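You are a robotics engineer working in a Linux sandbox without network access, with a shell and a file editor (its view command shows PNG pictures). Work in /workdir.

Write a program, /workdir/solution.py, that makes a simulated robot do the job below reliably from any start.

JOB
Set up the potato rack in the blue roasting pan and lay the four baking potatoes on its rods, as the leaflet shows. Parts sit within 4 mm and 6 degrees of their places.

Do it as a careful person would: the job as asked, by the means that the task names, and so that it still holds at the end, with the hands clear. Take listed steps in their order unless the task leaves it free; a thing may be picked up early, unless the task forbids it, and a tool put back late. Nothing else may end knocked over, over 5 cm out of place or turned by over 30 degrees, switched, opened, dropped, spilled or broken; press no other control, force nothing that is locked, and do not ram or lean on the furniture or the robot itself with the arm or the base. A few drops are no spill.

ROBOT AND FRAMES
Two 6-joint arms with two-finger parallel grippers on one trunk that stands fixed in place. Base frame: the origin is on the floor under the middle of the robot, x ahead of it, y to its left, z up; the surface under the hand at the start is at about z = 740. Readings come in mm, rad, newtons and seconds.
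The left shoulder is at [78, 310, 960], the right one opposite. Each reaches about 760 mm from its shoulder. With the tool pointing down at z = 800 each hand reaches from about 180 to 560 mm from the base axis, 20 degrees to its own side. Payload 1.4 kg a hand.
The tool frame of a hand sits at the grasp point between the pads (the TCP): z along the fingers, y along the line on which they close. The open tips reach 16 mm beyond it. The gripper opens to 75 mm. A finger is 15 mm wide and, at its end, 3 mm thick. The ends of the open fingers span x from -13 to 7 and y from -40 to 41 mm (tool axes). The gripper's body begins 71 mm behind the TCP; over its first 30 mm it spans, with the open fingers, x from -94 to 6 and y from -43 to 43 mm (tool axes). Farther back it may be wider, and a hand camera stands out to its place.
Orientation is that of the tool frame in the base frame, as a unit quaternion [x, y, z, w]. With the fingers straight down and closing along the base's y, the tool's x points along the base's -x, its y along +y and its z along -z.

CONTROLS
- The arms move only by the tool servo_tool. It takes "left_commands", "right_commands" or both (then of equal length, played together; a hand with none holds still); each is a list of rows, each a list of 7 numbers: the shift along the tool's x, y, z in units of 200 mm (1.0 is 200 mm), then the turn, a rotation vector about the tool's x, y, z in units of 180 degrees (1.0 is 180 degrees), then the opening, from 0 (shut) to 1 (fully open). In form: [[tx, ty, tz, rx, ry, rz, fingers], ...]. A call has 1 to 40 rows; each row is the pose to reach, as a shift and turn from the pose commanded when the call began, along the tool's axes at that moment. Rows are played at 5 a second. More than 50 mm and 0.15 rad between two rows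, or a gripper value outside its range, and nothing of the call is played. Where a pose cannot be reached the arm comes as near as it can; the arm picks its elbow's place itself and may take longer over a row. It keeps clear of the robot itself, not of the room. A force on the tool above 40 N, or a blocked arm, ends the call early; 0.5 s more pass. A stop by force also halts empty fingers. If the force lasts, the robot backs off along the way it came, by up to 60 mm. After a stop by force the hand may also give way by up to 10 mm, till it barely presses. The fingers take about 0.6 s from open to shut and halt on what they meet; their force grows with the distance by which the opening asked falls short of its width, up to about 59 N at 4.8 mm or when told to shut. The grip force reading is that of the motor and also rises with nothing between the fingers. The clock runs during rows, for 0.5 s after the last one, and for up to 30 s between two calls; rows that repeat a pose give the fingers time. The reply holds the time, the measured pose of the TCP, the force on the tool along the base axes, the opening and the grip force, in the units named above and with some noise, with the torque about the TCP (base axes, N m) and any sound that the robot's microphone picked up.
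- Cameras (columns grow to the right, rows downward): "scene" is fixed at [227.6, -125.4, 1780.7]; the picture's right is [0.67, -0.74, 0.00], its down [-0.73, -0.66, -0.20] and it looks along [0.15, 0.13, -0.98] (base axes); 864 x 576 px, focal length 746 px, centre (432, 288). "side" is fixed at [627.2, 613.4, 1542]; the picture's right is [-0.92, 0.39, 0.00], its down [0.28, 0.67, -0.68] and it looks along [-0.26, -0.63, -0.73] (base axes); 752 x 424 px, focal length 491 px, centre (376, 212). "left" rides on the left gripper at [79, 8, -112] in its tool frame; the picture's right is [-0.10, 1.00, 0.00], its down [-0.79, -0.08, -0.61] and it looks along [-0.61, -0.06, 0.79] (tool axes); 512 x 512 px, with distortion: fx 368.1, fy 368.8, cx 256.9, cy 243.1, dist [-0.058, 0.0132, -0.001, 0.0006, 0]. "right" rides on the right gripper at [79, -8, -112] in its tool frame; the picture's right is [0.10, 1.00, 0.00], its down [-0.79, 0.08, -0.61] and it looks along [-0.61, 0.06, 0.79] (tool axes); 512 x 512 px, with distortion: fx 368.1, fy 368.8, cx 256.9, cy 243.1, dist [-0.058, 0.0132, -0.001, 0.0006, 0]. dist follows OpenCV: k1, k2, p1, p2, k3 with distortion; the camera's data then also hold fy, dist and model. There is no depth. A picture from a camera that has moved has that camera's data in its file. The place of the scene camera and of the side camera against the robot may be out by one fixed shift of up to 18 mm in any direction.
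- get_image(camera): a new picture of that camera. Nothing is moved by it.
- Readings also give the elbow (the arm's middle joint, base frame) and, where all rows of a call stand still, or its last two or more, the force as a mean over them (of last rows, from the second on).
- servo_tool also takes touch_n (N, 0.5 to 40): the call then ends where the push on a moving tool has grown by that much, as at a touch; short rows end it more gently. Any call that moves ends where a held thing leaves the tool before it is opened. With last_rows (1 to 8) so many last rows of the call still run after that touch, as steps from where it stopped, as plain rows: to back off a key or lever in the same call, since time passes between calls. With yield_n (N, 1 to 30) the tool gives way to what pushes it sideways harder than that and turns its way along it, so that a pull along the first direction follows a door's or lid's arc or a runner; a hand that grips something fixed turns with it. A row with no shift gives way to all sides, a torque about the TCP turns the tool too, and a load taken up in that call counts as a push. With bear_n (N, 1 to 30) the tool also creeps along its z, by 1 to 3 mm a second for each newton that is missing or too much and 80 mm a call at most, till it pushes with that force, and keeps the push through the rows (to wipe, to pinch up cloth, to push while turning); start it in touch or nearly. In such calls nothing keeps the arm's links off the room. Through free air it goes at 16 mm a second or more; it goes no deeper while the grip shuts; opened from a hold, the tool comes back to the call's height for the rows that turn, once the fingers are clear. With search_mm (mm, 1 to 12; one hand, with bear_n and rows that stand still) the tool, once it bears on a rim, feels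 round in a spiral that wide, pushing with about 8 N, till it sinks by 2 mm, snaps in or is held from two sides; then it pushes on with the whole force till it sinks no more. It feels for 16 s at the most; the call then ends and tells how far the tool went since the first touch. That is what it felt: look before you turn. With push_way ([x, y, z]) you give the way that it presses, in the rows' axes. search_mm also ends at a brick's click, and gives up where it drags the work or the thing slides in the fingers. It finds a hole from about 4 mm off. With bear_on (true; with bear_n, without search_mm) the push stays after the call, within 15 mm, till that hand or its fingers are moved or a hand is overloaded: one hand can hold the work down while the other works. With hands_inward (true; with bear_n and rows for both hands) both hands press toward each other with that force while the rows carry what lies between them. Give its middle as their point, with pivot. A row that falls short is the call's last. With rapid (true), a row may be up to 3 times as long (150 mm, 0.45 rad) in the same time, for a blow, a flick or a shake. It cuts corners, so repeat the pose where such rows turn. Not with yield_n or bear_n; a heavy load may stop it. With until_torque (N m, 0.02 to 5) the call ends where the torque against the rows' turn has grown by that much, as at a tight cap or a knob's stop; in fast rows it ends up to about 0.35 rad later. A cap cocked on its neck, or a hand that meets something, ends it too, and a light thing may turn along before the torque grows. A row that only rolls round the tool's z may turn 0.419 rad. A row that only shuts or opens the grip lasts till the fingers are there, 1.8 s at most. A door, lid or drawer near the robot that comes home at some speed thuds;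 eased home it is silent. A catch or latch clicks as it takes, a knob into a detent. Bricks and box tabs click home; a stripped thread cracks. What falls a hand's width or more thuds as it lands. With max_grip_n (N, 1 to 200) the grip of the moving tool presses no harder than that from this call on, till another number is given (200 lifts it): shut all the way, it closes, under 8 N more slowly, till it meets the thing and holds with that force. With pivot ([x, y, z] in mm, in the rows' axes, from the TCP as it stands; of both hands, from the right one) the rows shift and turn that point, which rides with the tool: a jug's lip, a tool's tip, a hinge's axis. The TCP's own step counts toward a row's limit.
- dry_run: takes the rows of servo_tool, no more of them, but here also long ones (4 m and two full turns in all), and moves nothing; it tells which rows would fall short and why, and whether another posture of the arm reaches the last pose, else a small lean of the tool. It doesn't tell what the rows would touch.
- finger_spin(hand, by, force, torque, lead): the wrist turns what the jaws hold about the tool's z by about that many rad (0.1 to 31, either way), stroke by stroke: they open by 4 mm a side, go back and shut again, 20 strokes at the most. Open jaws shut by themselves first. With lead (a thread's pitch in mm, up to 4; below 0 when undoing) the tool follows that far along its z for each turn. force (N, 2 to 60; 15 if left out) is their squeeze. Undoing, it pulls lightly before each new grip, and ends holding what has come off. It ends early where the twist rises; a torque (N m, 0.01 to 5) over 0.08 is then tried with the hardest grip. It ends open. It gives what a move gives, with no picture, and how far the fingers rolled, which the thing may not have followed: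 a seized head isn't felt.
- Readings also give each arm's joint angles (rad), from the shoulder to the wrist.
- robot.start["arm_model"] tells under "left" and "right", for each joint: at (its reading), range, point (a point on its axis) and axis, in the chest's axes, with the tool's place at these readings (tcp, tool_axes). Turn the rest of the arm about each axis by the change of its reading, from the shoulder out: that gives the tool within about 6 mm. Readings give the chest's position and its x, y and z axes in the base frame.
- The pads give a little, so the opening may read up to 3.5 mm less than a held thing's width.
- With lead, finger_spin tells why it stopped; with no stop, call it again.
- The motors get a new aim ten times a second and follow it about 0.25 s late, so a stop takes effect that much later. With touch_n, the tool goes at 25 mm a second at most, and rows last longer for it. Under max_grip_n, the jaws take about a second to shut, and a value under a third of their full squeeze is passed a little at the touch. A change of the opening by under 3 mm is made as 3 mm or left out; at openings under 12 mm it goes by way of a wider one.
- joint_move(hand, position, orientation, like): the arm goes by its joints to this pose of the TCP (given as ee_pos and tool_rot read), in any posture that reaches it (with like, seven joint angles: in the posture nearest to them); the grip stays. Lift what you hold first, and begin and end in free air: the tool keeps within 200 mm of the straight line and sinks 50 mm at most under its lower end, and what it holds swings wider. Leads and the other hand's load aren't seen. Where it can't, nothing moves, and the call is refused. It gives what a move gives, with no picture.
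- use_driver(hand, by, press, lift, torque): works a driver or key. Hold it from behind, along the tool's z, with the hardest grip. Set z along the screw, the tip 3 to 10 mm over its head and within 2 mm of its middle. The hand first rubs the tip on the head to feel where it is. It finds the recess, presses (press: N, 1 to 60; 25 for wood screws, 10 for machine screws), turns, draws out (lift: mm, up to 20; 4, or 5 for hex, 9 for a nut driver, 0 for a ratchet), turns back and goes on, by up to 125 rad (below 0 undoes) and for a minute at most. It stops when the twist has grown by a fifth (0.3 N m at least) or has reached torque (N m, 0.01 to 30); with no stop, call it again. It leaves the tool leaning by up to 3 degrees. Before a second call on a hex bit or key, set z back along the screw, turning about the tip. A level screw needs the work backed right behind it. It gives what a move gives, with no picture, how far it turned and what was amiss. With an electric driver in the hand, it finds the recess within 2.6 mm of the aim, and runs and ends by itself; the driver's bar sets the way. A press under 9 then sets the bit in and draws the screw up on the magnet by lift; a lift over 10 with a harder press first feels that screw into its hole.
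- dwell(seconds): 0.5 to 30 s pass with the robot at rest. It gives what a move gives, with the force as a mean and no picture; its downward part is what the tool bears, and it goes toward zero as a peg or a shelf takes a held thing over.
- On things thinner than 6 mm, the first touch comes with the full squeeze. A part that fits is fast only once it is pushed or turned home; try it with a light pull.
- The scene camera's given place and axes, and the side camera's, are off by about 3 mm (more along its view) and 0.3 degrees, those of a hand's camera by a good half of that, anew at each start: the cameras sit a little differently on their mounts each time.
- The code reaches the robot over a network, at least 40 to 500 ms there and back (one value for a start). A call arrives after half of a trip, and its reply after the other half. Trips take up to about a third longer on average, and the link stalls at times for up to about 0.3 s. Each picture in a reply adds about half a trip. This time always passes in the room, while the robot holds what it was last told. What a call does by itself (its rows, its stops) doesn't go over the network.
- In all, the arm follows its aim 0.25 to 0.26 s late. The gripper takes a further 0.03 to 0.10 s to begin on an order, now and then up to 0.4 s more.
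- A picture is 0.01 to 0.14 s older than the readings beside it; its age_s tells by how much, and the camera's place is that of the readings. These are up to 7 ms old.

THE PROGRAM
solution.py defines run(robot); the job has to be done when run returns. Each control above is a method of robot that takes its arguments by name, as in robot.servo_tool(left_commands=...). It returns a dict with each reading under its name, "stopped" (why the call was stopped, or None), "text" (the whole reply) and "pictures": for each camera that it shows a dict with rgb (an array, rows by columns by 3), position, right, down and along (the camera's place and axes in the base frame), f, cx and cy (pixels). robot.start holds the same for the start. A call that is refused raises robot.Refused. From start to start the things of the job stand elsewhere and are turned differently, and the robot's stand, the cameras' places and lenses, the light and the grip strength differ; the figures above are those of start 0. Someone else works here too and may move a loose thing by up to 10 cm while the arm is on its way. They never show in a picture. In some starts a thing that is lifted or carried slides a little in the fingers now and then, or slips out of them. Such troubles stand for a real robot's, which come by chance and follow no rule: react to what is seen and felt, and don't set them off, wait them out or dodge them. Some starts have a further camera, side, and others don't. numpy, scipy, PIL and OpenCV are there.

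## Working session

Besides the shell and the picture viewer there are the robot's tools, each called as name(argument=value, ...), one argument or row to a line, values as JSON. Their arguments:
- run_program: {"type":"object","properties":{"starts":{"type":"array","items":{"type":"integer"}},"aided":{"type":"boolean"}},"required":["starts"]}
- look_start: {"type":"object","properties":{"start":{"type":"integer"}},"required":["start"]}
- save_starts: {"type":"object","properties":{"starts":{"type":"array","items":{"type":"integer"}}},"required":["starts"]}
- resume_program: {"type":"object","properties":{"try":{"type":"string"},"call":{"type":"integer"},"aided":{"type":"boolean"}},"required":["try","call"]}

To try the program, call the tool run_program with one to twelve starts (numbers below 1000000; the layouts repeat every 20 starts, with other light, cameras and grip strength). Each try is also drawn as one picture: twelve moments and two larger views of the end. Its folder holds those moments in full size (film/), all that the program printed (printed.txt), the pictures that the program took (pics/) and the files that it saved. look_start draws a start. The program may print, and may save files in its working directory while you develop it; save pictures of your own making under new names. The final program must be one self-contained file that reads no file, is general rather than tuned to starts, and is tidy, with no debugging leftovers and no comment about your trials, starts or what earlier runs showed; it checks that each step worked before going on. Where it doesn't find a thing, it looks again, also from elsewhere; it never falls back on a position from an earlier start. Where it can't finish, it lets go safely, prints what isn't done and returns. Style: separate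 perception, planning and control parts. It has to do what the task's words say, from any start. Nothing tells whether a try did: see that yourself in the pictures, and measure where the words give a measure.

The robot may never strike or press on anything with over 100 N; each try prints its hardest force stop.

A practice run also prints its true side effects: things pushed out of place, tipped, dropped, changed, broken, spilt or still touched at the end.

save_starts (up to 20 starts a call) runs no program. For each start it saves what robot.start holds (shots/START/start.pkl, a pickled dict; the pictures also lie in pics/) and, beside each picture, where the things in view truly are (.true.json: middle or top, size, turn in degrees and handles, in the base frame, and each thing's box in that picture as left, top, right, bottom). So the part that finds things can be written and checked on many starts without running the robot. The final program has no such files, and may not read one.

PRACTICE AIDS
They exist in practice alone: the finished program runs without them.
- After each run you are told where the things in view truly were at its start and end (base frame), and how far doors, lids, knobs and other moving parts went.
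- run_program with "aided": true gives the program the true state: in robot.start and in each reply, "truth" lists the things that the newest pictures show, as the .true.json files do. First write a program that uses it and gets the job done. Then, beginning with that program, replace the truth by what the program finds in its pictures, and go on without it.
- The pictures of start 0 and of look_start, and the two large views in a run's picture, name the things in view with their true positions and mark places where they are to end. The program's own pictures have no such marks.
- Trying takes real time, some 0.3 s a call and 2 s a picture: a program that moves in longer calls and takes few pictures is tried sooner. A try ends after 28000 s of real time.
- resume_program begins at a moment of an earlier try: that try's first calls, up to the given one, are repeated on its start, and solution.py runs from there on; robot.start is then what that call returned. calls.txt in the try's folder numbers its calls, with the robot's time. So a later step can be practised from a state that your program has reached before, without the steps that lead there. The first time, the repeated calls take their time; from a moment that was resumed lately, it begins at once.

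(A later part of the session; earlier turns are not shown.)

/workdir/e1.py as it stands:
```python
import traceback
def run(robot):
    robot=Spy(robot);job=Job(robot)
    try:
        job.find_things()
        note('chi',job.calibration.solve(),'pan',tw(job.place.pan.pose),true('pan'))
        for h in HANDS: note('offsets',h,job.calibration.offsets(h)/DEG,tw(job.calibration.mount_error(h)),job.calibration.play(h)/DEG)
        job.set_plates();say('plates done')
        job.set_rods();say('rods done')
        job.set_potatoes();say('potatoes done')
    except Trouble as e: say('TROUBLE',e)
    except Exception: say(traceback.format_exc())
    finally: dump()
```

```bash
cd /workdir && ls && wc -l src/*.py dbg.py e1.py && ls runs | tail -8
```

```text
a2.py
ba.py
ba2.py
ba3.pkl
ba3_y.pkl
base.py
build.sh
dbg.py
dev.py
e1.py
e2.py
extra.py
fit3.pkl
kin.py
lib.py
m1.py
m10.py
m2.py
m3.py
m4.py
m5.py
m6.py
m7.py
m8.py
m9.py
mont.py
p1.py
pics
pot.pkl
q1.py
q2.py
q3.py
r1.py
r2.py
r3.py
runs
shots
sim.py
simrun.py
solution.py
src
src_old1
start0
t1.py
t10.py
t2.py
t3.py
t4.py
t5.py
t6.py
t7.py
t8.py
t9.py
v
v16.pkl
v16b.pkl
vis.py
  149 src/10_geometry.py
  271 src/20_view.py
  300 src/25_things.py
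   98 src/30_calib.py
   86 src/35_scene.py
  200 src/40_plan.py
   51 src/45_world.py
  185 src/50_arm.py
  435 src/60_job.py
   63 dbg.py
   13 e1.py
 1851 total
011_start2
011_start3
011_start4
011_start5
012_start6
012_start9
013_start7
013_start8
```

```bash
cd /workdir && cat src/60_job.py
```

```text
# ======================================================================================
# THE JOB
# ======================================================================================

PAN_FLOOR, ROD_SEAT, POTATO_SEAT = 3.5, 47.5, 68.0
PLATE_GRIP, ROD_GRIP = (-38, 0, 36), (-49, 0, 4.3)
PLATE_BALLS = box_balls((-80, 0, 0), (80, 0, 52), 3)
ROD_BALLS = box_balls((-122, 0, -6), (122, 0, 6), 6)
POTATO_BALLS = box_balls((-44, 0, -24), (44, 0, 24), 24)
NEAR_CORNER, FAR_CORNER = shift(-76, 0, 0), shift(76, 0, 0)
POTATO_PLACES = ((38, -52), (38, 52), (-38, -52), (-38, 52))
RELAY = POTATO_PLACES[-1]


class Job:
    def __init__(self, robot):
        self.robot = robot
        self.calibration = Calibration({hand: Chain(robot.start, hand) for hand in HANDS})
        self.room = Room()
        self.arms = {hand: Arm(robot, hand, self.calibration, self.room) for hand in HANDS}
        self.arms["left"].other, self.arms["right"].other = self.arms["right"], self.arms["left"]
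        self.scene_shift = np.eye(4)
        self.place = None

    def overview(self):
        view = View("scene", self.robot.get_image(camera="scene")["pictures"]["scene"])
        view.pose = self.scene_shift @ view.given
        return view

    def park(self, arm):
        arm.travel(pose(DOWN, (280, 440 * SIDE[arm.hand], 960)))

    def find_things(self):
        self.room.put(("unknown",), shift(0, 0, TABLE_Z), (300, -700, 0), (800, 500, 100))
        for arm in self.arms.values():
            arm.fingers(0)
            self.park(arm)
        self.first = self.overview()
        found = survey(self.first)
        place = self.place = Workplace(self.calibration, self.room, found)
        surveyed = place.pan.pose
        for arm in self.arms.values():
            self.calibrate(arm)
            self.park(arm)
        self.scene_shift = place.pan.pose @ inv(surveyed)
        place.rest.moved_to(self.scene_shift @ place.rest.pose)
        place.potatoes = {key: self.scene_shift @ T for key, T in place.potatoes.items()}
        place.refresh()

    def look_at(self, arm, target, yaw, pitch, distance, row_angle, gap=25.0):
        """Takes a picture of a point from as near to the given way as the arm can."""
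        arm.plan.other_arm = arm.other.plan.balls(arm.other.angles)
        changes = sorted(itertools.product((0, 12, -12, 25, -25, 45, -45), (0, 8, -8, 16, -16, 26), (0, -25, 30, 60)),
                         key=lambda c: abs(c[0]) / 15 + abs(c[1]) / 8 + abs(c[2]) / 25)
        T = arm.plan.first_free((aim_camera(arm.mount, target, yaw + a, pitch + b, distance + c, row_angle)
                                 for a, b, c in changes), gap)
        if T is None:
            raise Trouble("the %s arm has no place to look from" % arm.hand)
        arm.travel(T)
        return arm.look()

    def calibrate(self, arm):
        """Looks at the pan and the holder from several sides, coming nearer as the arm's errors become known."""
        ways = [(20, 0, 330, 0.1), (55, 5, 310, 0.25), (90, 15, 280, 0.4), (25, 25, 240, 0.1),
                (0, 5, 330, 0.1), (40, 15, 300, 0.1), (70, 5, 330, 0.2), (10, 20, 280, 0.1)]
        seen = 0
        for yaw, pitch, distance, share in ways:
            target = (1 - share) * self.place.pan.pose[:3, 3] + share * self.place.holder.pose[:3, 3] + [0, 0, 20]
            view = self.look_at(arm, target, -SIDE[arm.hand] * yaw, pitch, distance, 12, (70, 50, 40, 35)[seen])
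            if self.place.pan.sight(view) is not None or self.place.pan.find_again(view) is not None:
                self.place.holder.sight(view)
                self.place.refresh()
                seen += 1
            if seen == 4:
                return
        raise Trouble("the %s hand's camera doesn't find the pan" % arm.hand)

    # ---- plates

    def track_plate(self, arm, view, distance=10, turn=10):
        """Finds how the plate sits in the fingers."""
        view, tool = view.with_hand(), self.calibration.tool(view)
        view.pose = self.calibration.camera(view)
        T = PLATE_EDGE_ON[0].search(view, tool @ arm.held, PLATE_GRIP, distance, turn)
        fit = fit_shape(PLATE_EDGE_ON, [view], T, spread(1, 0.7, 1, 0.3, 1, 0.3), (3, 2, 2))
        if not fit.good(100, 0.6):
            raise Trouble("the plate isn't where the fingers took it")
        arm.hold(inv(tool) @ fit.pose, PLATE_BALLS)

    def take_plate(self, arm, slot, seat):
        source = shift(slot, 0, 6) @ pose(rot_z(-90 * SIDE[arm.hand]))
        for pitch in (20, 23, 26, 30, 34):
            grip = grasp(pitch, 0, PLATE_GRIP)
            angles = [arm.plan.angles(lifted(T @ grip, 45)) for T in (self.place.pan.pose @ seat, self.place.holder.pose @ source)]
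            if all(q is not None and q[2] > 58 * DEG for q in angles):
                break
        arm.fingers(30)
        arm.travel(lifted(self.place.holder.pose @ source @ grip, 55))
        holder = self.place.holder.sight(arm.look())
        if holder is None:
            raise Trouble("the holder isn't where it was")
        arm.line(holder @ source @ grip)
        arm.settle(inv(grip), holder @ source, spread(2, 1, 2, 1, 1, 0.7))
        arm.fingers(0, 200)
        if arm.opening < 2.5:
            raise Trouble("the fingers missed the plate")
        arm.hold(inv(grip), PLATE_BALLS)
        self.place.holder.touched()
        arm.line(lifted(arm.tool, 50))
        self.track_plate(arm, arm.look())

    def hover(self, arm, point, goal, height):
        """Brings a frame on the tool to where the shoulder's turn will sink it onto the goal."""
        q = arm.plan.angles(goal @ inv(point), 0.01, arm.angles)
        if q is None:
            raise Trouble("the %s arm can't reach there" % arm.hand)
        q[1] += height / (goal[2, :3] @ arm.chain.jacobian(q, goal)[:3, 1])
        arm.line(arm.chain.forward(q))

    def see_slot(self, arm):
        view = arm.look()
        self.track_plate(arm, view)
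        pan = self.place.see_pan(view.without(apply(arm.tool @ arm.held, PLATE[0].vertices)))
        if pan is None:
            raise Trouble("the pan isn't where it was")
        return pan

    def insert_plate(self, arm, seat):
        """Lowers the plate's near corner into its slot, then the far one."""
        arm.travel(lifted(self.place.pan.pose @ seat @ inv(arm.held), 60))
        pan, tolerance = self.see_slot(arm), spread(1.2, 0.35, 4, 1.2, 0.7, 0.2)
        for aside, yaw in ((0, 0), (0, 0), (0, 0.45), (0, -0.45), (0.8, 0), (-0.8, 0), (0, 0.9), (0, -0.9)):
            entry = seat @ shift(2, aside, POST_TOP - PAN_FLOOR) @ NEAR_CORNER @ pose(rot_z(yaw) @ rot_y(-4.5))
            self.hover(arm, arm.held @ NEAR_CORNER, pan @ entry, 10)
            for _ in range(6):
                pan = self.see_slot(arm)
                if np.abs(arm.miss(arm.held @ NEAR_CORNER, pan @ entry, tolerance, 10)[0]).max() < 1.3:
                    break
                arm.settle(arm.held @ NEAR_CORNER, pan @ entry, tolerance, 10)
            note('aligned',_,tw(inv(pan@seat)@arm.tool@arm.held@shift(0,0,26)),rel_true('notched',arm))
            self.place.pan.touched()
            if self.sink_plate(arm, pan):
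                break
            arm.line(lifted(arm.tool, 25), 6, False)
        else:
            raise Trouble("the plate doesn't go into its slots")
        arm.line(pan @ seat @ shift(0, 0, -2) @ inv(arm.held), 4, False)
        note('seated',tw(inv(pan@seat)@arm.tool@arm.held),arm.reply[arm.hand+'_contact_force'])
        arm.fingers(22)
        arm.hold(None)
        arm.line(lifted(arm.tool, 45))
        side = SIDE[arm.hand]
        self.place.plates[side] = seat
        self.place.refresh()
        view = self.look_at(arm, (pan @ seat)[:3, 3] + [0, 0, 30], -60 * side, 10, 230, 18)
        pan = self.place.see_pan(view)
        plate = None if pan is None else self.place.see_plate(view, pan, side)
        note('left',plate is not None and tw(inv(pan@seat)@plate),rel_true('notched',arm))
        if plate is not None:
            self.place.plates[side] = seat @ shift((inv(pan) @ plate)[0, 3], 0, 0)

    def sink_plate(self, arm, pan):
        """Sinks the plate till both corners are between their posts; False if it comes to rest on them."""
        def height():
            return max((inv(pan) @ arm.tool @ arm.held @ corner)[2, 3] for corner in (NEAR_CORNER, FAR_CORNER))

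        for press in (0, 2, 5, 9):
            before = height()
            if before < POST_TOP - 4:
                return True
            came = arm.sink(arm.held @ FAR_CORNER, min(before - POST_TOP + 7, 16), press)
            note('  sunk',round(came,1),round(height(),1),arm.reply[arm.hand+'_contact_force'])
            if press and came < 1.5:
                break
        return height() < POST_TOP - 4

    def set_plates(self):
        for hand, slot in (("right", 24), ("left", -24)):
            arm, seat = self.arms[hand], shift(0, 110 * SIDE[hand], PAN_FLOOR)
            self.take_plate(arm, slot, seat)
            self.insert_plate(arm, seat)
            arm.fingers(0)
            self.park(arm)



    # ---- rods

    def track_rod(self, arm, view):
        tool = self.calibration.tool(view)
        view.pose = self.calibration.camera(view)
        fit = fit_held_rod(view, tool @ arm.held)
        note('rod in hand',view.index,fit.count,round(fit.share,2),tw(inv(tool@arm.held@shift(-49,0,0))@fit.pose@shift(-49,0,0)))
        if not fit.good(25, 0.5):
            raise Trouble("the rod isn't where the fingers took it")
        arm.hold(inv(tool) @ fit.pose, ROD_BALLS)
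        return view.without(apply(fit.pose, RodHead(-1).vertices)).without(apply(fit.pose, corners((-116, -4, -4), (122, 4, 4))))

    def take_rod(self, arm, y):
        source, grip, rest = shift(0, y, 22), grasp(30, 0, ROD_GRIP), self.place.rest
        arm.fingers(24)
        arm.travel(lifted(rest.pose @ source @ grip, 50))
        seen = rest.sight(arm.look())
        if seen is None:
            raise Trouble("the rest isn't where it was")
        arm.line(seen @ source @ grip)
        arm.settle(inv(grip), seen @ source, spread(2, 1, 1.5, 2, 1, 1))
        arm.fingers(0, 200)
        if arm.opening < 4:
            raise Trouble("the fingers missed the rod")
        arm.hold(inv(grip), ROD_BALLS)
        rest.touched()
        arm.line(lifted(arm.tool, 50))
        self.track_rod(arm, arm.look())

    def stand_off(self, arm, seat, hidden):
        """Looks at the pan from above and behind a seat, and returns the pan's pose."""
        raised = arm.plan.leaning(lifted(self.place.pan.pose @ seat @ shift(-70, 0, 0), 75), arm.held)
        if raised is None:
            raise Trouble("the %s arm can't reach the pan" % arm.hand)
        arm.travel(raised @ inv(arm.held))
        view = hidden(arm, arm.look())
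        pan = self.place.see_pan(view)
        note('pan seen',view.index,pan is not None and tw(inv(self.place.pan.pose)@pan))
        if pan is None:
            raise Trouble("the pan isn't where it was")
        return pan

    def see_notches(self, arm, x):
        """The pose of a rod that lies in a pair of notches, going by the plate under the camera."""
        view, side = self.track_rod(arm, arm.look()), SIDE[arm.hand]
        pan = self.place.pan.pose
        plate = self.place.see_plate(view, pan, side)
        if plate is None:
            raise Trouble("the plate isn't where it was")
        near, far = (apply(T, (x, 0, ROD_SEAT - PAN_FLOOR)) for T in (plate, pan @ self.place.plates[-side]))
        error = near - apply(pan @ self.place.plates[side], (x, 0, ROD_SEAT - PAN_FLOOR))
        note('plate seen',view.index,error)
        way = unit((far + error / 2 - near) * [1, 1, 0])
        return flat_pose(*(near + 110 * way), np.arctan2(way[1], way[0]) / DEG)

    def lay_rod(self, arm, x):
        seat = shift(x, 0, ROD_SEAT) @ pose(rot_z(-90 * SIDE[arm.hand]))
        pan = self.stand_off(arm, seat, self.track_rod)
        rolled = arm.plan.leaning(pan @ seat, arm.held)
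        if rolled is None:
            raise Trouble("the %s arm can't reach the notches" % arm.hand)
        lean, notches = inv(pan @ seat) @ rolled, pan @ seat
        tolerance = spread(1, 1.2, 3, 3, 0.5, 0.4)
        arm.line(lifted(rolled, 40) @ inv(arm.held), 25)
        self.hover(arm, arm.held, lifted(rolled, 3.5), 18)
        for _ in range(5):
            notches = self.see_notches(arm, x)
            goal, point = lifted(notches, 3.5), arm.held @ inv(lean)
            if np.abs(arm.miss(point, goal, tolerance, 18)[0]).max() < 1.3:
                break
            arm.settle(point, goal, tolerance, 18)
        note('aligned',_,round(tw(lean)[3]),tw(inv(notches)@arm.tool@point),rel_true('rack rod',arm))
        self.set_down(arm, point, notches, 1.0)
        notches = self.see_notches(arm, x)
        ends = apply(inv(notches) @ arm.tool @ arm.held, [(-110, 0, 0), (110, 0, 0)]) - [(-110, 0, 0), (110, 0, 0)]
        note('sunk',ends.ravel(),rel_true('rack rod',arm))
        arm.fingers(18)
        arm.hold(None)
        arm.line(arm.tool @ shift(0, 0, -30))
        arm.line(arm.tool @ shift(12, 0, -35), 25)
        arm.look()
        note('left',rel_true('rack rod',arm))
        self.place.rods.append(x)
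        self.place.pan.touched(0.7)
        self.place.refresh()

    def set_down(self, arm, point, seat, above):
        """Sinks a frame on the tool till it is that little above its seat, or rests on something."""
        press = 0.0
        while press < 7:
            height = (inv(seat) @ arm.tool @ point)[2, 3]
            if height < above + 1.5:
                break
            came = arm.sink(point, height - above, press)
            note('  sank',round(height,1),round(came,1),press)
            press += 2.0 if came > 1 else 3.0

    def set_rods(self):
        arm, rest = self.arms["right"], self.place.rest
        view = self.look_at(arm, rest.pose[:3, 3], heading(rest.pose), 5, 340, 9)
        if rest.sight(view) is None:
            raise Trouble("the rest isn't where it was")
        for y, x in zip(REST_PLACES[::-1], (-21, -55, 55, 21)):
            self.take_rod(arm, y)
            self.lay_rod(arm, x)
        arm.fingers(0)
        self.park(arm)

    # ---- potatoes

    def inspect_potato(self, key):
        T = self.place.potatoes[key]
        arm = self.arms["left" if T[1, 3] > 0 else "right"]
        view = self.look_at(arm, T[:3, 3], 0, 15, 220, 20)
        fit = max((fit_shape(POTATO, [view], T @ pose(rot_z(yaw) @ rot_x(POTATO_ROLL)), spread(10, 10, 2, 1, 1, 10),
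                             (30, 20, 12, 8, 5, 3, 2)) for yaw in (0, 180)), key=lambda fit: fit.count)
        note('inspect',view.index,fit.count,round(fit.share,2),tw(inv(T)@fit.pose))
        if not fit.good(40, 0.6):
            raise Trouble("a potato isn't where it was")
        self.place.potatoes[key] = lifted(fit.pose, self.calibration.table + POTATO_HEIGHT - fit.pose[2, 3])

    def track_potato(self, arm, view):
        tool = self.calibration.tool(view)
        view.pose = self.calibration.camera(view)
        fit = fit_shape(POTATO, [view], tool @ arm.held, spread(3, 2, 2, 2, 3, 2), (20, 12, 8, 5, 3, 2))
        note('potato in hand',view.index,fit.count,round(fit.share,2),tw(inv(tool@arm.held)@fit.pose))
        if not fit.good(25, 0.5):
            raise Trouble("the potato isn't where the fingers took it")
        arm.hold(inv(tool) @ fit.pose, POTATO_BALLS)
        return view.without(apply(fit.pose, POTATO[0].vertices))

    def take_potato(self, arm, key, grip):
        T = self.place.potato(key)
        arm.fingers(68)
        arm.travel(lifted(T @ grip, 55) @ shift(0, 0, -10))
        view = arm.look()
        fit = fit_shape(POTATO, [view], T, spread(6, 6, 3, 1, 1, 4), (30, 20, 12, 8, 5, 3, 2))
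        note('potato seen',view.index,fit.count,round(fit.share,2),tw(inv(T)@fit.pose))
        if not fit.good(40, 0.6):
            raise Trouble("the potato isn't where it was")
        T = fit.pose
        above = np.eye(4)
        arm.line(T @ grip @ shift(0, 0, -35), 20)
        arm.line(T @ grip, 8)
        arm.settle(inv(grip), T, spread(2, 1.2, 1.5, 1.5, 2, 1.5))
        note('grasp',tw(inv(T@grip)@arm.tool))
        arm.fingers(0, 18)
        note('width',arm.opening,arm.reply[arm.hand+'_grip_force'])
        if arm.opening < 35:
            raise Trouble("the fingers missed the potato")
        held = inv(arm.tool) @ T
        arm.hold(shift(0, -held[1, 3], 0) @ held, POTATO_BALLS)
        (self.place.potatoes if key in self.place.potatoes else self.place.laid).pop(key)
        self.place.refresh()
        arm.line(lifted(arm.tool, 50))
        self.track_potato(arm, arm.look())

    def lay_potato(self, arm, place, goal):
        """`goal` is the potato's pose in the pan's frame."""
        way = (0, -SIDE[arm.hand], 0)
        turn = inv(goal) @ upright(goal, way)
        seat, tolerance = goal @ turn, spread(0.9, 1.2, 3, 2, 1.5, 1.2)
        pan = self.potato_stand_off(arm, seat, turn)
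        arm.line(lifted(pan @ seat, 45) @ inv(arm.held @ turn), 25)
        self.hover(arm, arm.held @ turn, pan @ seat, 18)
        for _ in range(4):
            view = self.track_potato(arm, arm.look())
            seen = self.place.see_pan(view)
            note('pan seen',view.index,seen is not None and tw(inv(pan)@seen))
            pan = self.place.pan.pose if seen is None else seen
            if np.abs(arm.miss(arm.held @ turn, pan @ seat, tolerance, 18)[0]).max() < 1.3:
                break
            arm.settle(arm.held @ turn, pan @ seat, tolerance, 18)
        note('aligned',_,tw(inv(pan@seat)@arm.tool@arm.held@turn),rel_true('potato',arm))
        self.set_down(arm, arm.held @ turn, pan @ seat, -1.0)
        self.track_potato(arm, arm.look())
        note('sunk',tw(inv(pan@seat)@arm.tool@arm.held@turn),rel_true('potato',arm))
        self.place.laid[place] = inv(pan) @ arm.tool @ arm.held
        arm.fingers(arm.opening + 14)
        arm.hold(None)
        arm.line(arm.tool @ shift(0, 0, -50))
        self.place.pan.touched(0.7)
        self.place.refresh()
        self.check_potatoes(arm, [place])

    def potato_stand_off(self, arm, seat, turn):
        raised = arm.plan.leaning(lifted(self.place.pan.pose @ level(seat) @ shift(-60, 0, 0), 70), arm.held @ turn)
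        arm.travel(raised @ inv(arm.held @ turn))
        view = self.track_potato(arm, arm.look())
        pan = self.place.see_pan(view)
        note('pan seen',view.index,pan is not None and tw(inv(self.place.pan.pose)@pan))
        if pan is None:
            raise Trouble("the pan isn't where it was")
        return pan

    def check_potatoes(self, arm, places):
        pan = self.place.pan.pose
        view = self.look_at(arm, apply(pan, (0, 30 * SIDE[arm.hand], 60)), -60 * SIDE[arm.hand], 5, 270, 20)
        pan = self.place.see_pan(view)
        if pan is None:
            raise Trouble("the pan isn't where it was")
        for place in places:
            fit = fit_shape(POTATO, [view], pan @ self.place.laid[place], spread(4, 3, 1.5, 6, 3, 4), (16, 10, 6, 4, 3, 2))
            self.place.laid[place] = inv(pan) @ fit.pose
            note('laid',view.index,place,fit.count,round(fit.share,2),tw(inv(self.potato_seat(arm,place))@upright(inv(pan)@fit.pose,(0,-SIDE[arm.hand],0))),rel_place(place))

    def potato_seat(self, arm, place):
        return shift(*place, POTATO_SEAT) @ pose(rot_z(-90 * SIDE[arm.hand]))

    def best_move(self, keys, places, most_lean, most_roll):
        moves, pan = [], self.place.pan.pose
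        for arm, key, place in itertools.product(self.arms.values(), keys, places):
            arm.plan.other_arm, opening, arm.plan.opening = np.zeros((0, 4)), arm.plan.opening, 68
            plan = plan_potato(arm.plan, self.place.potato(key), ("potato", key), pan @ self.potato_seat(arm, place), most_lean, most_roll)
            arm.plan.opening = opening
            if plan is not None:
                own_side = place[1] * SIDE[arm.hand] > 0
                moves.append((plan[0] + 10 * own_side, arm, key, plan[1], place, inv(pan) @ plan[2]))
        return min(moves, key=lambda move: move[0])[1:] if moves else None

    def next_potato_move(self):
        laid, loose = self.place.laid, list(self.place.potatoes)
        empty = [place for place in POTATO_PLACES[:3] if place not in laid]
        row = [place for place in empty if place[0] == empty[0][0]]
        if row and RELAY in laid:
            return self.best_move([RELAY], row, 24, 0) or self.best_move([RELAY], row, 36, 15)
        if row:
            awkward = sorted(loose, key=lambda key: -upright(self.place.potato(key), (1, 0, 0))[2, 1])
            return self.best_move(loose, row, 21, 3) or self.best_move(awkward[:1], [RELAY], 24, 15) or self.best_move(loose, [RELAY], 36, 15)
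        if RELAY not in laid:
            return self.best_move(loose, [RELAY], 24, 15)
        return None

    def set_potatoes(self):
        for key in self.place.potatoes:
            self.inspect_potato(key)
        self.place.refresh()
        while True:
            t=time.time()
            move = self.next_potato_move()
            if move is None:
                break
            arm, key, grip, place, goal = move
            note('MOVE',arm.hand,key,place,tw(inv(self.potato_seat(arm,place))@upright(goal,(0,-SIDE[arm.hand],0))),tw(inv(self.potato_seat(arm,place))@goal@grip@pose(DOWN)),round(time.time()-t,1))
            self.park(arm.other)
            self.take_potato(arm, key, grip)
            self.lay_potato(arm, place, goal)
        for arm in self.arms.values():
            self.park(arm)
```

```bash
cd /workdir && cat src/10_geometry.py src/20_view.py
```

```text
"""Sets up the potato rack in the roasting pan and lays the four potatoes on its rods.

The file has four parts: geometry, perception, planning and control. The job itself is at
the end. Lengths are in mm; poses are 4 x 4 matrices.
"""
import copy
import itertools

import cv2
import numpy as np
from numpy.linalg import inv, norm
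from scipy.linalg import block_diag
from scipy.ndimage import gaussian_filter1d
from scipy.spatial.transform import Rotation

# ======================================================================================
# GEOMETRY
# ======================================================================================

DEG = np.pi / 180
HANDS = ("left", "right")
SIDE = {"left": 1, "right": -1}
TABLE_Z = 740.0
DOWN = np.diag([-1.0, 1.0, -1.0])


def unit(v):
    v = np.asarray(v, float)
    return v / (norm(v, axis=-1, keepdims=True) + 1e-12)


def rot(vector):
    return cv2.Rodrigues(np.asarray(vector, float))[0]


def rotvec(matrix):
    return Rotation.from_matrix(matrix[:3, :3]).as_rotvec()


def rot_x(degrees):
    return rot([degrees * DEG, 0, 0])


def rot_y(degrees):
    return rot([0, degrees * DEG, 0])


def rot_z(degrees):
    return rot([0, 0, degrees * DEG])


def pose(rotation=np.eye(3), position=(0, 0, 0)):
    T = np.eye(4)
    T[:3, :3], T[:3, 3] = rotation, position
    return T


def shift(x, y, z):
    return pose(position=(x, y, z))


def flat_pose(x, y, z, yaw):
    return pose(rot_z(yaw), (x, y, z))


def from_twist(twist):
    return pose(rot(twist[3:]), twist[:3])


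def to_twist(T):
    return np.r_[T[:3, 3], rotvec(T)]


def apply(T, points):
    return np.asarray(points, float) @ T[:3, :3].T + T[:3, 3]


def heading(T):
    return np.arctan2(T[1, 0], T[0, 0]) / DEG


def spread(x, y, z, roll, pitch, yaw):
    """Standard deviations of a pose, in mm and degrees along its own axes."""
    return np.array([x, y, z, roll * DEG, pitch * DEG, yaw * DEG])


def facing(T, direction):
    """Of the two poses of a thing that is alike at both ends, the one whose x points this way."""
    return T if T[:3, 0] @ np.asarray(direction, float) >= 0 else T @ pose(rot_z(180))


def upright(T, direction):
    """Of the four poses of a thing that is alike on both sides too, the one that also has its z up."""
    return facing(T if T[2, 2] >= 0 else T @ pose(rot_x(180)), direction)


class Chain:
    """Kinematics of one arm, over its six real joints."""

    JOINTS = [0, 1, 3, 4, 5, 6]

    def __init__(self, start, hand):
        model, chest = start["arm_model"][hand], np.array(start["chest position"])
        self.at = np.array(model["at"])[self.JOINTS]
        self.range = np.array(model["range"])[self.JOINTS]
        self.points = np.array(model["point"])[self.JOINTS] + chest
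        self.axes = unit(np.array(model["axis"])[self.JOINTS])
        axes = Rotation.from_matrix(np.array(model["tool_axes"]).T).as_matrix()
        self.tool = pose(axes, np.array(model["tcp"]) + chest)

    def frames(self, q):
        """The tool's pose and each joint's point and axis."""
        R, p, points, axes = np.eye(3), np.zeros(3), [], []
        for point, axis, angle in zip(self.points, self.axes, q - self.at):
            points.append(R @ point + p)
            axes.append(R @ axis)
            turn = rot(axis * angle)
            p, R = p + R @ (point - turn @ point), R @ turn
        return pose(R, p) @ self.tool, np.array(points), np.array(axes)

    def forward(self, q):
        return self.frames(q)[0]

    def jacobian(self, q, frame):
        """How a frame that rides on the tool moves with each joint, along its own axes."""
        _, points, axes = self.frames(q)
        R = frame[:3, :3]
        return np.vstack([(np.cross(axes, frame[:3, 3] - points) @ R).T, (axes @ R).T])

    def inverse(self, T, seed):
        """The joint angles for a pose, or None if it is out of reach."""
        q, best = np.array(seed, float), np.inf
        for step in range(60):
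            F, points, axes = self.frames(q)
            error = np.r_[T[:3, 3] - F[:3, 3], 200 * rotvec(T[:3, :3] @ F[:3, :3].T)]
            size = norm(error)
            if size < 0.03:
                return q
            if step > 8 and size > 0.98 * best:
                break
            best = min(best, size)
            J = np.vstack([np.cross(axes, F[:3, 3] - points).T, 200 * axes.T])
            change = np.linalg.solve(J.T @ J + 10 * np.eye(6), J.T @ error)
            q = q + change * min(1.0, 0.4 / np.abs(change).max())
            q = np.clip(q, self.range[:, 0], self.range[:, 1])
            q[2] = max(q[2], 0.28)
        return None


# ======================================================================================
# PERCEPTION
# ======================================================================================

def blueness(colours):
    return np.log((colours[..., 2] + 8) / (colours[..., 0] + 8))


def white_balanced(rgb):
    """The picture with its colour cast taken out, judged by the things in it that are about grey."""
    image = rgb.astype(np.float32)
    few = image[::6, ::6].reshape(-1, 3)
    grey = few[(np.abs(blueness(few) - 0.05) < 0.22) & (few[:, 1] > 60) & (few.max(1) < 245)]
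    if len(grey) > 50:
        image *= np.median(grey[:, 1:2] / grey, axis=0)
    return image


class View:
    """One picture, with its lens and the pose that the camera is believed to have."""

    FINGER = np.array([(7, 0, 17), (7, 3, 17), (-4, 0, 17), (-4, 3, 17), (6, 27, -52), (6, 33, -71),
                       (6, 0, -71), (-68, 0, -71), (-68, 27, -71)], float)

    def __init__(self, name, picture):
        self.name, self.rgb = name, picture["rgb"]
        self.image = white_balanced(self.rgb)
        self.height, self.width = self.rgb.shape[:2]
        axes = np.array([picture["right"], picture["down"], picture["along"]]).T
        self.given = pose(Rotation.from_matrix(axes).as_matrix(), picture["position"])
        self.pose = self.given
        self.focal = np.array([picture["f"], picture.get("fy", picture["f"])], float)
        self.centre = np.array([picture["cx"], picture["cy"]], float) - 0.5
        self.dist = np.array(picture.get("dist", np.zeros(5)), float)
        self.free = np.ones((self.height, self.width), bool)
        self.joints = self.slack = self.mount = None

    def ride(self, joints, slack, mount, opening):
        """Notes where a hand's camera was, and blanks out the hand's own fingers and body."""
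        self.joints, self.slack, self.mount = joints, slack, mount
        hidden = np.zeros(self.free.shape, np.uint8)
        for side in (1, -1):
            finger = (self.FINGER + [0, opening / 2, 0]) * [1, side, 1]
            pixels = self.project(apply(self.pose @ inv(mount), finger))
            cv2.fillConvexPoly(hidden, cv2.convexHull(np.round(pixels).astype(np.int32)), 1)
        hidden[int(0.69 * self.height):] = 1
        self.free = cv2.dilate(hidden, np.ones((15, 15), np.uint8)) == 0

    def with_hand(self):
        """The same view with the fingers not blanked out, for what lies between them."""
        other = copy.copy(self)
        other.free = self.free.copy()
        other.free[:int(0.7 * self.height)] = True
        return other

    def without(self, points, margin=5):
        """The same view with the convex hull of these points blanked out."""
        other = copy.copy(self)
        points = points[(points - self.eye) @ self.pose[:3, 2] > 10]
        if len(points) > 2:
            hull = cv2.convexHull(np.clip(self.project(points), -9999, 9999).astype(np.int32))
            hidden = cv2.fillConvexPoly(np.zeros(self.free.shape, np.uint8), hull, 1)
            other.free = self.free & (cv2.dilate(hidden, np.ones((2 * margin + 1,) * 2, np.uint8)) == 0)
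        return other

    @property
    def eye(self):
        return self.pose[:3, 3]

    def project(self, points):
        X = (np.asarray(points, float) - self.eye) @ self.pose[:3, :3]
        depth = np.maximum(X[..., 2], 1e-3)
        x, y = X[..., 0] / depth, X[..., 1] / depth
        k1, k2, p1, p2, k3 = self.dist
        r2 = np.minimum(x * x + y * y, 2.0)
        gain = 1 + r2 * (k1 + r2 * (k2 + r2 * k3))
        bent = [x * gain + 2 * p1 * x * y + p2 * (r2 + 2 * x * x),
                y * gain + p1 * (r2 + 2 * y * y) + 2 * p2 * x * y]
        return np.stack(bent, -1) * self.focal + self.centre

    def rays(self, pixels):
        K = np.array([[self.focal[0], 0, self.centre[0]], [0, self.focal[1], self.centre[1]], [0, 0, 1]])
        flat = cv2.undistortPoints(np.asarray(pixels, float).reshape(-1, 1, 2), K, self.dist).reshape(-1, 2)
        return np.c_[flat, np.ones(len(flat))] @ self.pose[:3, :3].T

    def on_level(self, pixels, z):
        rays = self.rays(pixels)
        return self.eye + rays * ((z - self.eye[2]) / rays[:, 2])[:, None]

    def sample(self, pixels, image=None):
        """Picture values at a two-dimensional array of pixel places."""
        image = self.image if image is None else image
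        return cv2.remap(image, pixels.astype(np.float32), None, cv2.INTER_LINEAR,
                         borderMode=cv2.BORDER_REPLICATE)

    def shows(self, pixels, margin=3):
        """Which pixel places lie in the picture and are not behind the camera's own hand."""
        u, v = pixels[..., 0], pixels[..., 1]
        inside = (u > margin) & (v > margin) & (u < self.width - 1 - margin) & (v < self.height - 1 - margin)
        rows = np.clip(np.round(v), 0, self.height - 1).astype(int)
        columns = np.clip(np.round(u), 0, self.width - 1).astype(int)
        return inside & self.free[rows, columns]

    def profiles(self, pixels, normals, reach, along=2):
        """Colours across edges: the offsets in pixels, and one row of colours for each edge."""
        offsets = np.arange(-reach, reach + 0.01, 0.5)
        lines = pixels[:, None] + normals[:, None] * offsets[None, :, None]
        tangents = np.c_[-normals[:, 1], normals[:, 0]][:, None]
        rows = [self.sample(lines + tangents * k) for k in range(-along, along + 1)]
        return offsets, np.mean(rows, 0)


def linear(colours):
    """Picture values made proportional to light, in which blur leaves an edge in its place."""
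    return 255 * (np.maximum(colours, 0) / 255) ** 2.2


def slope(rows, blur=1.0):
    return np.gradient(gaussian_filter1d(rows, blur, axis=1), 0.5, axis=1)


def closeness(offsets, reach):
    return np.exp(-0.5 * (offsets / reach) ** 2) * (np.abs(offsets) <= reach)


def peaks(rows, offsets):
    """Place, height and index of the highest value in each row."""
    k = np.clip(rows.argmax(1), 1, len(offsets) - 2)
    i = np.arange(len(rows))
    a, b, c = rows[i, k - 1], rows[i, k], rows[i, k + 1]
    return offsets[k] + 0.5 * np.clip(0.5 * (a - c) / np.minimum(a - 2 * b + c, -1e-6), -1, 1), b, k


def behind_box(points, eye, low, high):
    rays = points - eye + 1e-9
    a, b = (np.asarray(low) - eye) / rays, (np.asarray(high) - eye) / rays
    enter, leave = np.minimum(a, b).max(1), np.maximum(a, b).min(1)
    return (enter < leave) & (enter < 1) & (leave > 0)


class Shape:
    """A thing's edges, and how they are told in a picture.

    `covers` are boxes in its own frame that hide what lies behind them.
    """

    covers = ()

    def covered(self, boxes):
        other = copy.copy(self)
        other.covers = self.covers + tuple(boxes)
        return other

    def edges(self, eye, spacing):
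        """Points and tangents of the edges that show from a place in the thing's own frame.

        The cross product of the tangent and the line of sight points out of the thing.
        """
        raise NotImplementedError

    def match(self, view, pixels, normals, reach):
        """How far along its normal each edge is found, and whether it is found at all."""
        offsets, colours = view.profiles(pixels, normals, reach + 2)
        strength = norm(slope(colours), axis=2)
        rough, _, k = peaks(strength * closeness(offsets, reach), offsets)
        found, _, _ = peaks(norm(slope(linear(colours)), axis=2) * (np.abs(offsets - rough[:, None]) < 1.8), offsets)
        return found, strength[np.arange(len(k)), k] > 5.0

    def scores(self, view, T, moves):
        """How well the edges lie on those of a picture (0 to 1), for each shift in the thing's frame."""
        points, _, normals = self.outline(view, T, 5.0)
        if not len(points):
            return np.zeros(len(moves))
        light = cv2.GaussianBlur(np.log(view.image + 20), (0, 0), 1.0)
        places = view.project(apply(T, points + moves[:, None]))
        down, right = (view.sample(places, np.gradient(light, axis=k)) for k in (0, 1))
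        nx, ny = normals[:, :1], normals[:, 1:]
        strength = (np.abs(right * nx + down * ny) - np.abs(right * ny - down * nx)).max(2)
        return (np.clip(strength / 0.05, 0, 1) * view.shows(places)).mean(1)

    def outline(self, view, T, spacing=4.0):
        """The edges in a picture: points in the thing's frame, their pixels and their normals."""
        eye = apply(inv(T), view.eye)
        points, tangents = self.edges(eye, spacing / view.focal[0])
        pixels = view.project(apply(T, points))
        steps = view.project(apply(T, points + 0.1 * tangents)) - pixels
        ahead = (apply(T, points) - view.eye) @ view.pose[:3, 2] > 15
        keep = ahead & view.shows(pixels) & (norm(steps, axis=1) > 1e-3)
        for low, high in self.covers:
            keep &= ~behind_box(points, eye, low, high)
        steps = unit(steps[keep])
        return points[keep], pixels[keep], np.c_[steps[:, 1], -steps[:, 0]]


class Fit:
    """A fitted pose, with the number and share of edge points that agree with it.

    `information` and `measured` tell what the pictures alone say of the pose.
    """

    def __init__(self, T, count=0, share=0.0, information=np.zeros((6, 6)), measured=None):
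        self.pose, self.count, self.share = T, count, share
        self.information, self.measured = information, measured

    def good(self, count, share):
        return self.count >= count and self.share >= share


def fit_shape(shapes, views, guess, doubt, reaches=(6, 4, 3, 2), start=None):
    """Moves a shape until its edges lie on those of the pictures.

    It is held near the guess by `doubt`: standard deviations, or a covariance.
    """
    prior = np.diag(doubt ** -2.0) if doubt.ndim == 1 else inv(doubt)
    T = guess if start is None else start
    probes = np.diag([0.01] * 3 + [1e-4] * 3)
    for reach in reaches:
        found, expected = [], 0
        for view, shape in itertools.product(views, shapes):
            points, pixels, normals = shape.outline(view, T)
            expected += len(points)
            if len(points):
                offsets, ok = shape.match(view, pixels, normals, reach)
                found.append((view, points[ok], (pixels + normals * offsets[:, None])[ok], normals[ok]))
        if sum(len(f[1]) for f in found) < 6:
            return Fit(T)

        def misses(at):
            return np.concatenate([((v.project(apply(at, p)) - m) * n).sum(1) for v, p, m, n in found])

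        r = misses(T)
        J = np.array([(misses(T @ from_twist(p)) - r) / p.sum() for p in probes]).T
        for scale in (1.0, 0.5, 0.25, 0.2):
            weights = 1 / (1 + (r / max(0.5, scale * reach)) ** 2) / max(1.0, 0.2 * reach) ** 2
            information = J.T @ (J * weights[:, None])
            pull = J.T @ (weights * r) + prior @ to_twist(inv(guess) @ T)
            T = T @ from_twist(-np.linalg.solve(information + prior, pull))
            r = misses(T)
    count = int((np.abs(r) < 1.2).sum())
    alone = -np.linalg.solve(information + 1e-3 * prior, J.T @ (weights * r))
    return Fit(T, count, count / expected, information, T @ from_twist(alone))


def along_lines(starts, ends, eye, spacing):
    """Points on straight edges, evenly spread as seen from the eye; and the edge of each."""
    a, b = starts - eye, ends - eye
    angles = np.arccos(np.clip((unit(a) * unit(b)).sum(1), -1, 1))
    total = np.r_[0, np.cumsum(angles)]
    marks = np.arange(spacing / 2, total[-1], spacing)
    k = np.searchsorted(total, marks, "right") - 1
    t = (marks - total[k]) / angles[k]
    near, far = norm(a[k], axis=1) * np.sin(t * angles[k]), norm(b[k], axis=1) * np.sin((1 - t) * angles[k])
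    t = (near / (near + far))[:, None]
    return starts[k] * (1 - t) + ends[k] * t, unit(ends - starts)[k], k


class Convex(Shape):
    """A convex thing, of which the silhouette is used."""

    def __init__(self, vertices):
        self.vertices = np.asarray(vertices, float)

    def edges(self, eye, spacing):
        rays = unit(self.vertices - eye)
        ahead = unit(rays.min(0) + rays.max(0))
        across = unit(np.cross(ahead, [0.3, 0.5, 0.8]))
        flat = rays @ np.c_[across, np.cross(ahead, across)] / np.maximum(rays @ ahead, 0.02)[:, None]
        hull = self.vertices[cv2.convexHull((1000 * flat).astype(np.float32), returnPoints=False).ravel()]
        return along_lines(hull, np.roll(hull, -1, 0), eye, spacing)[:2]
```

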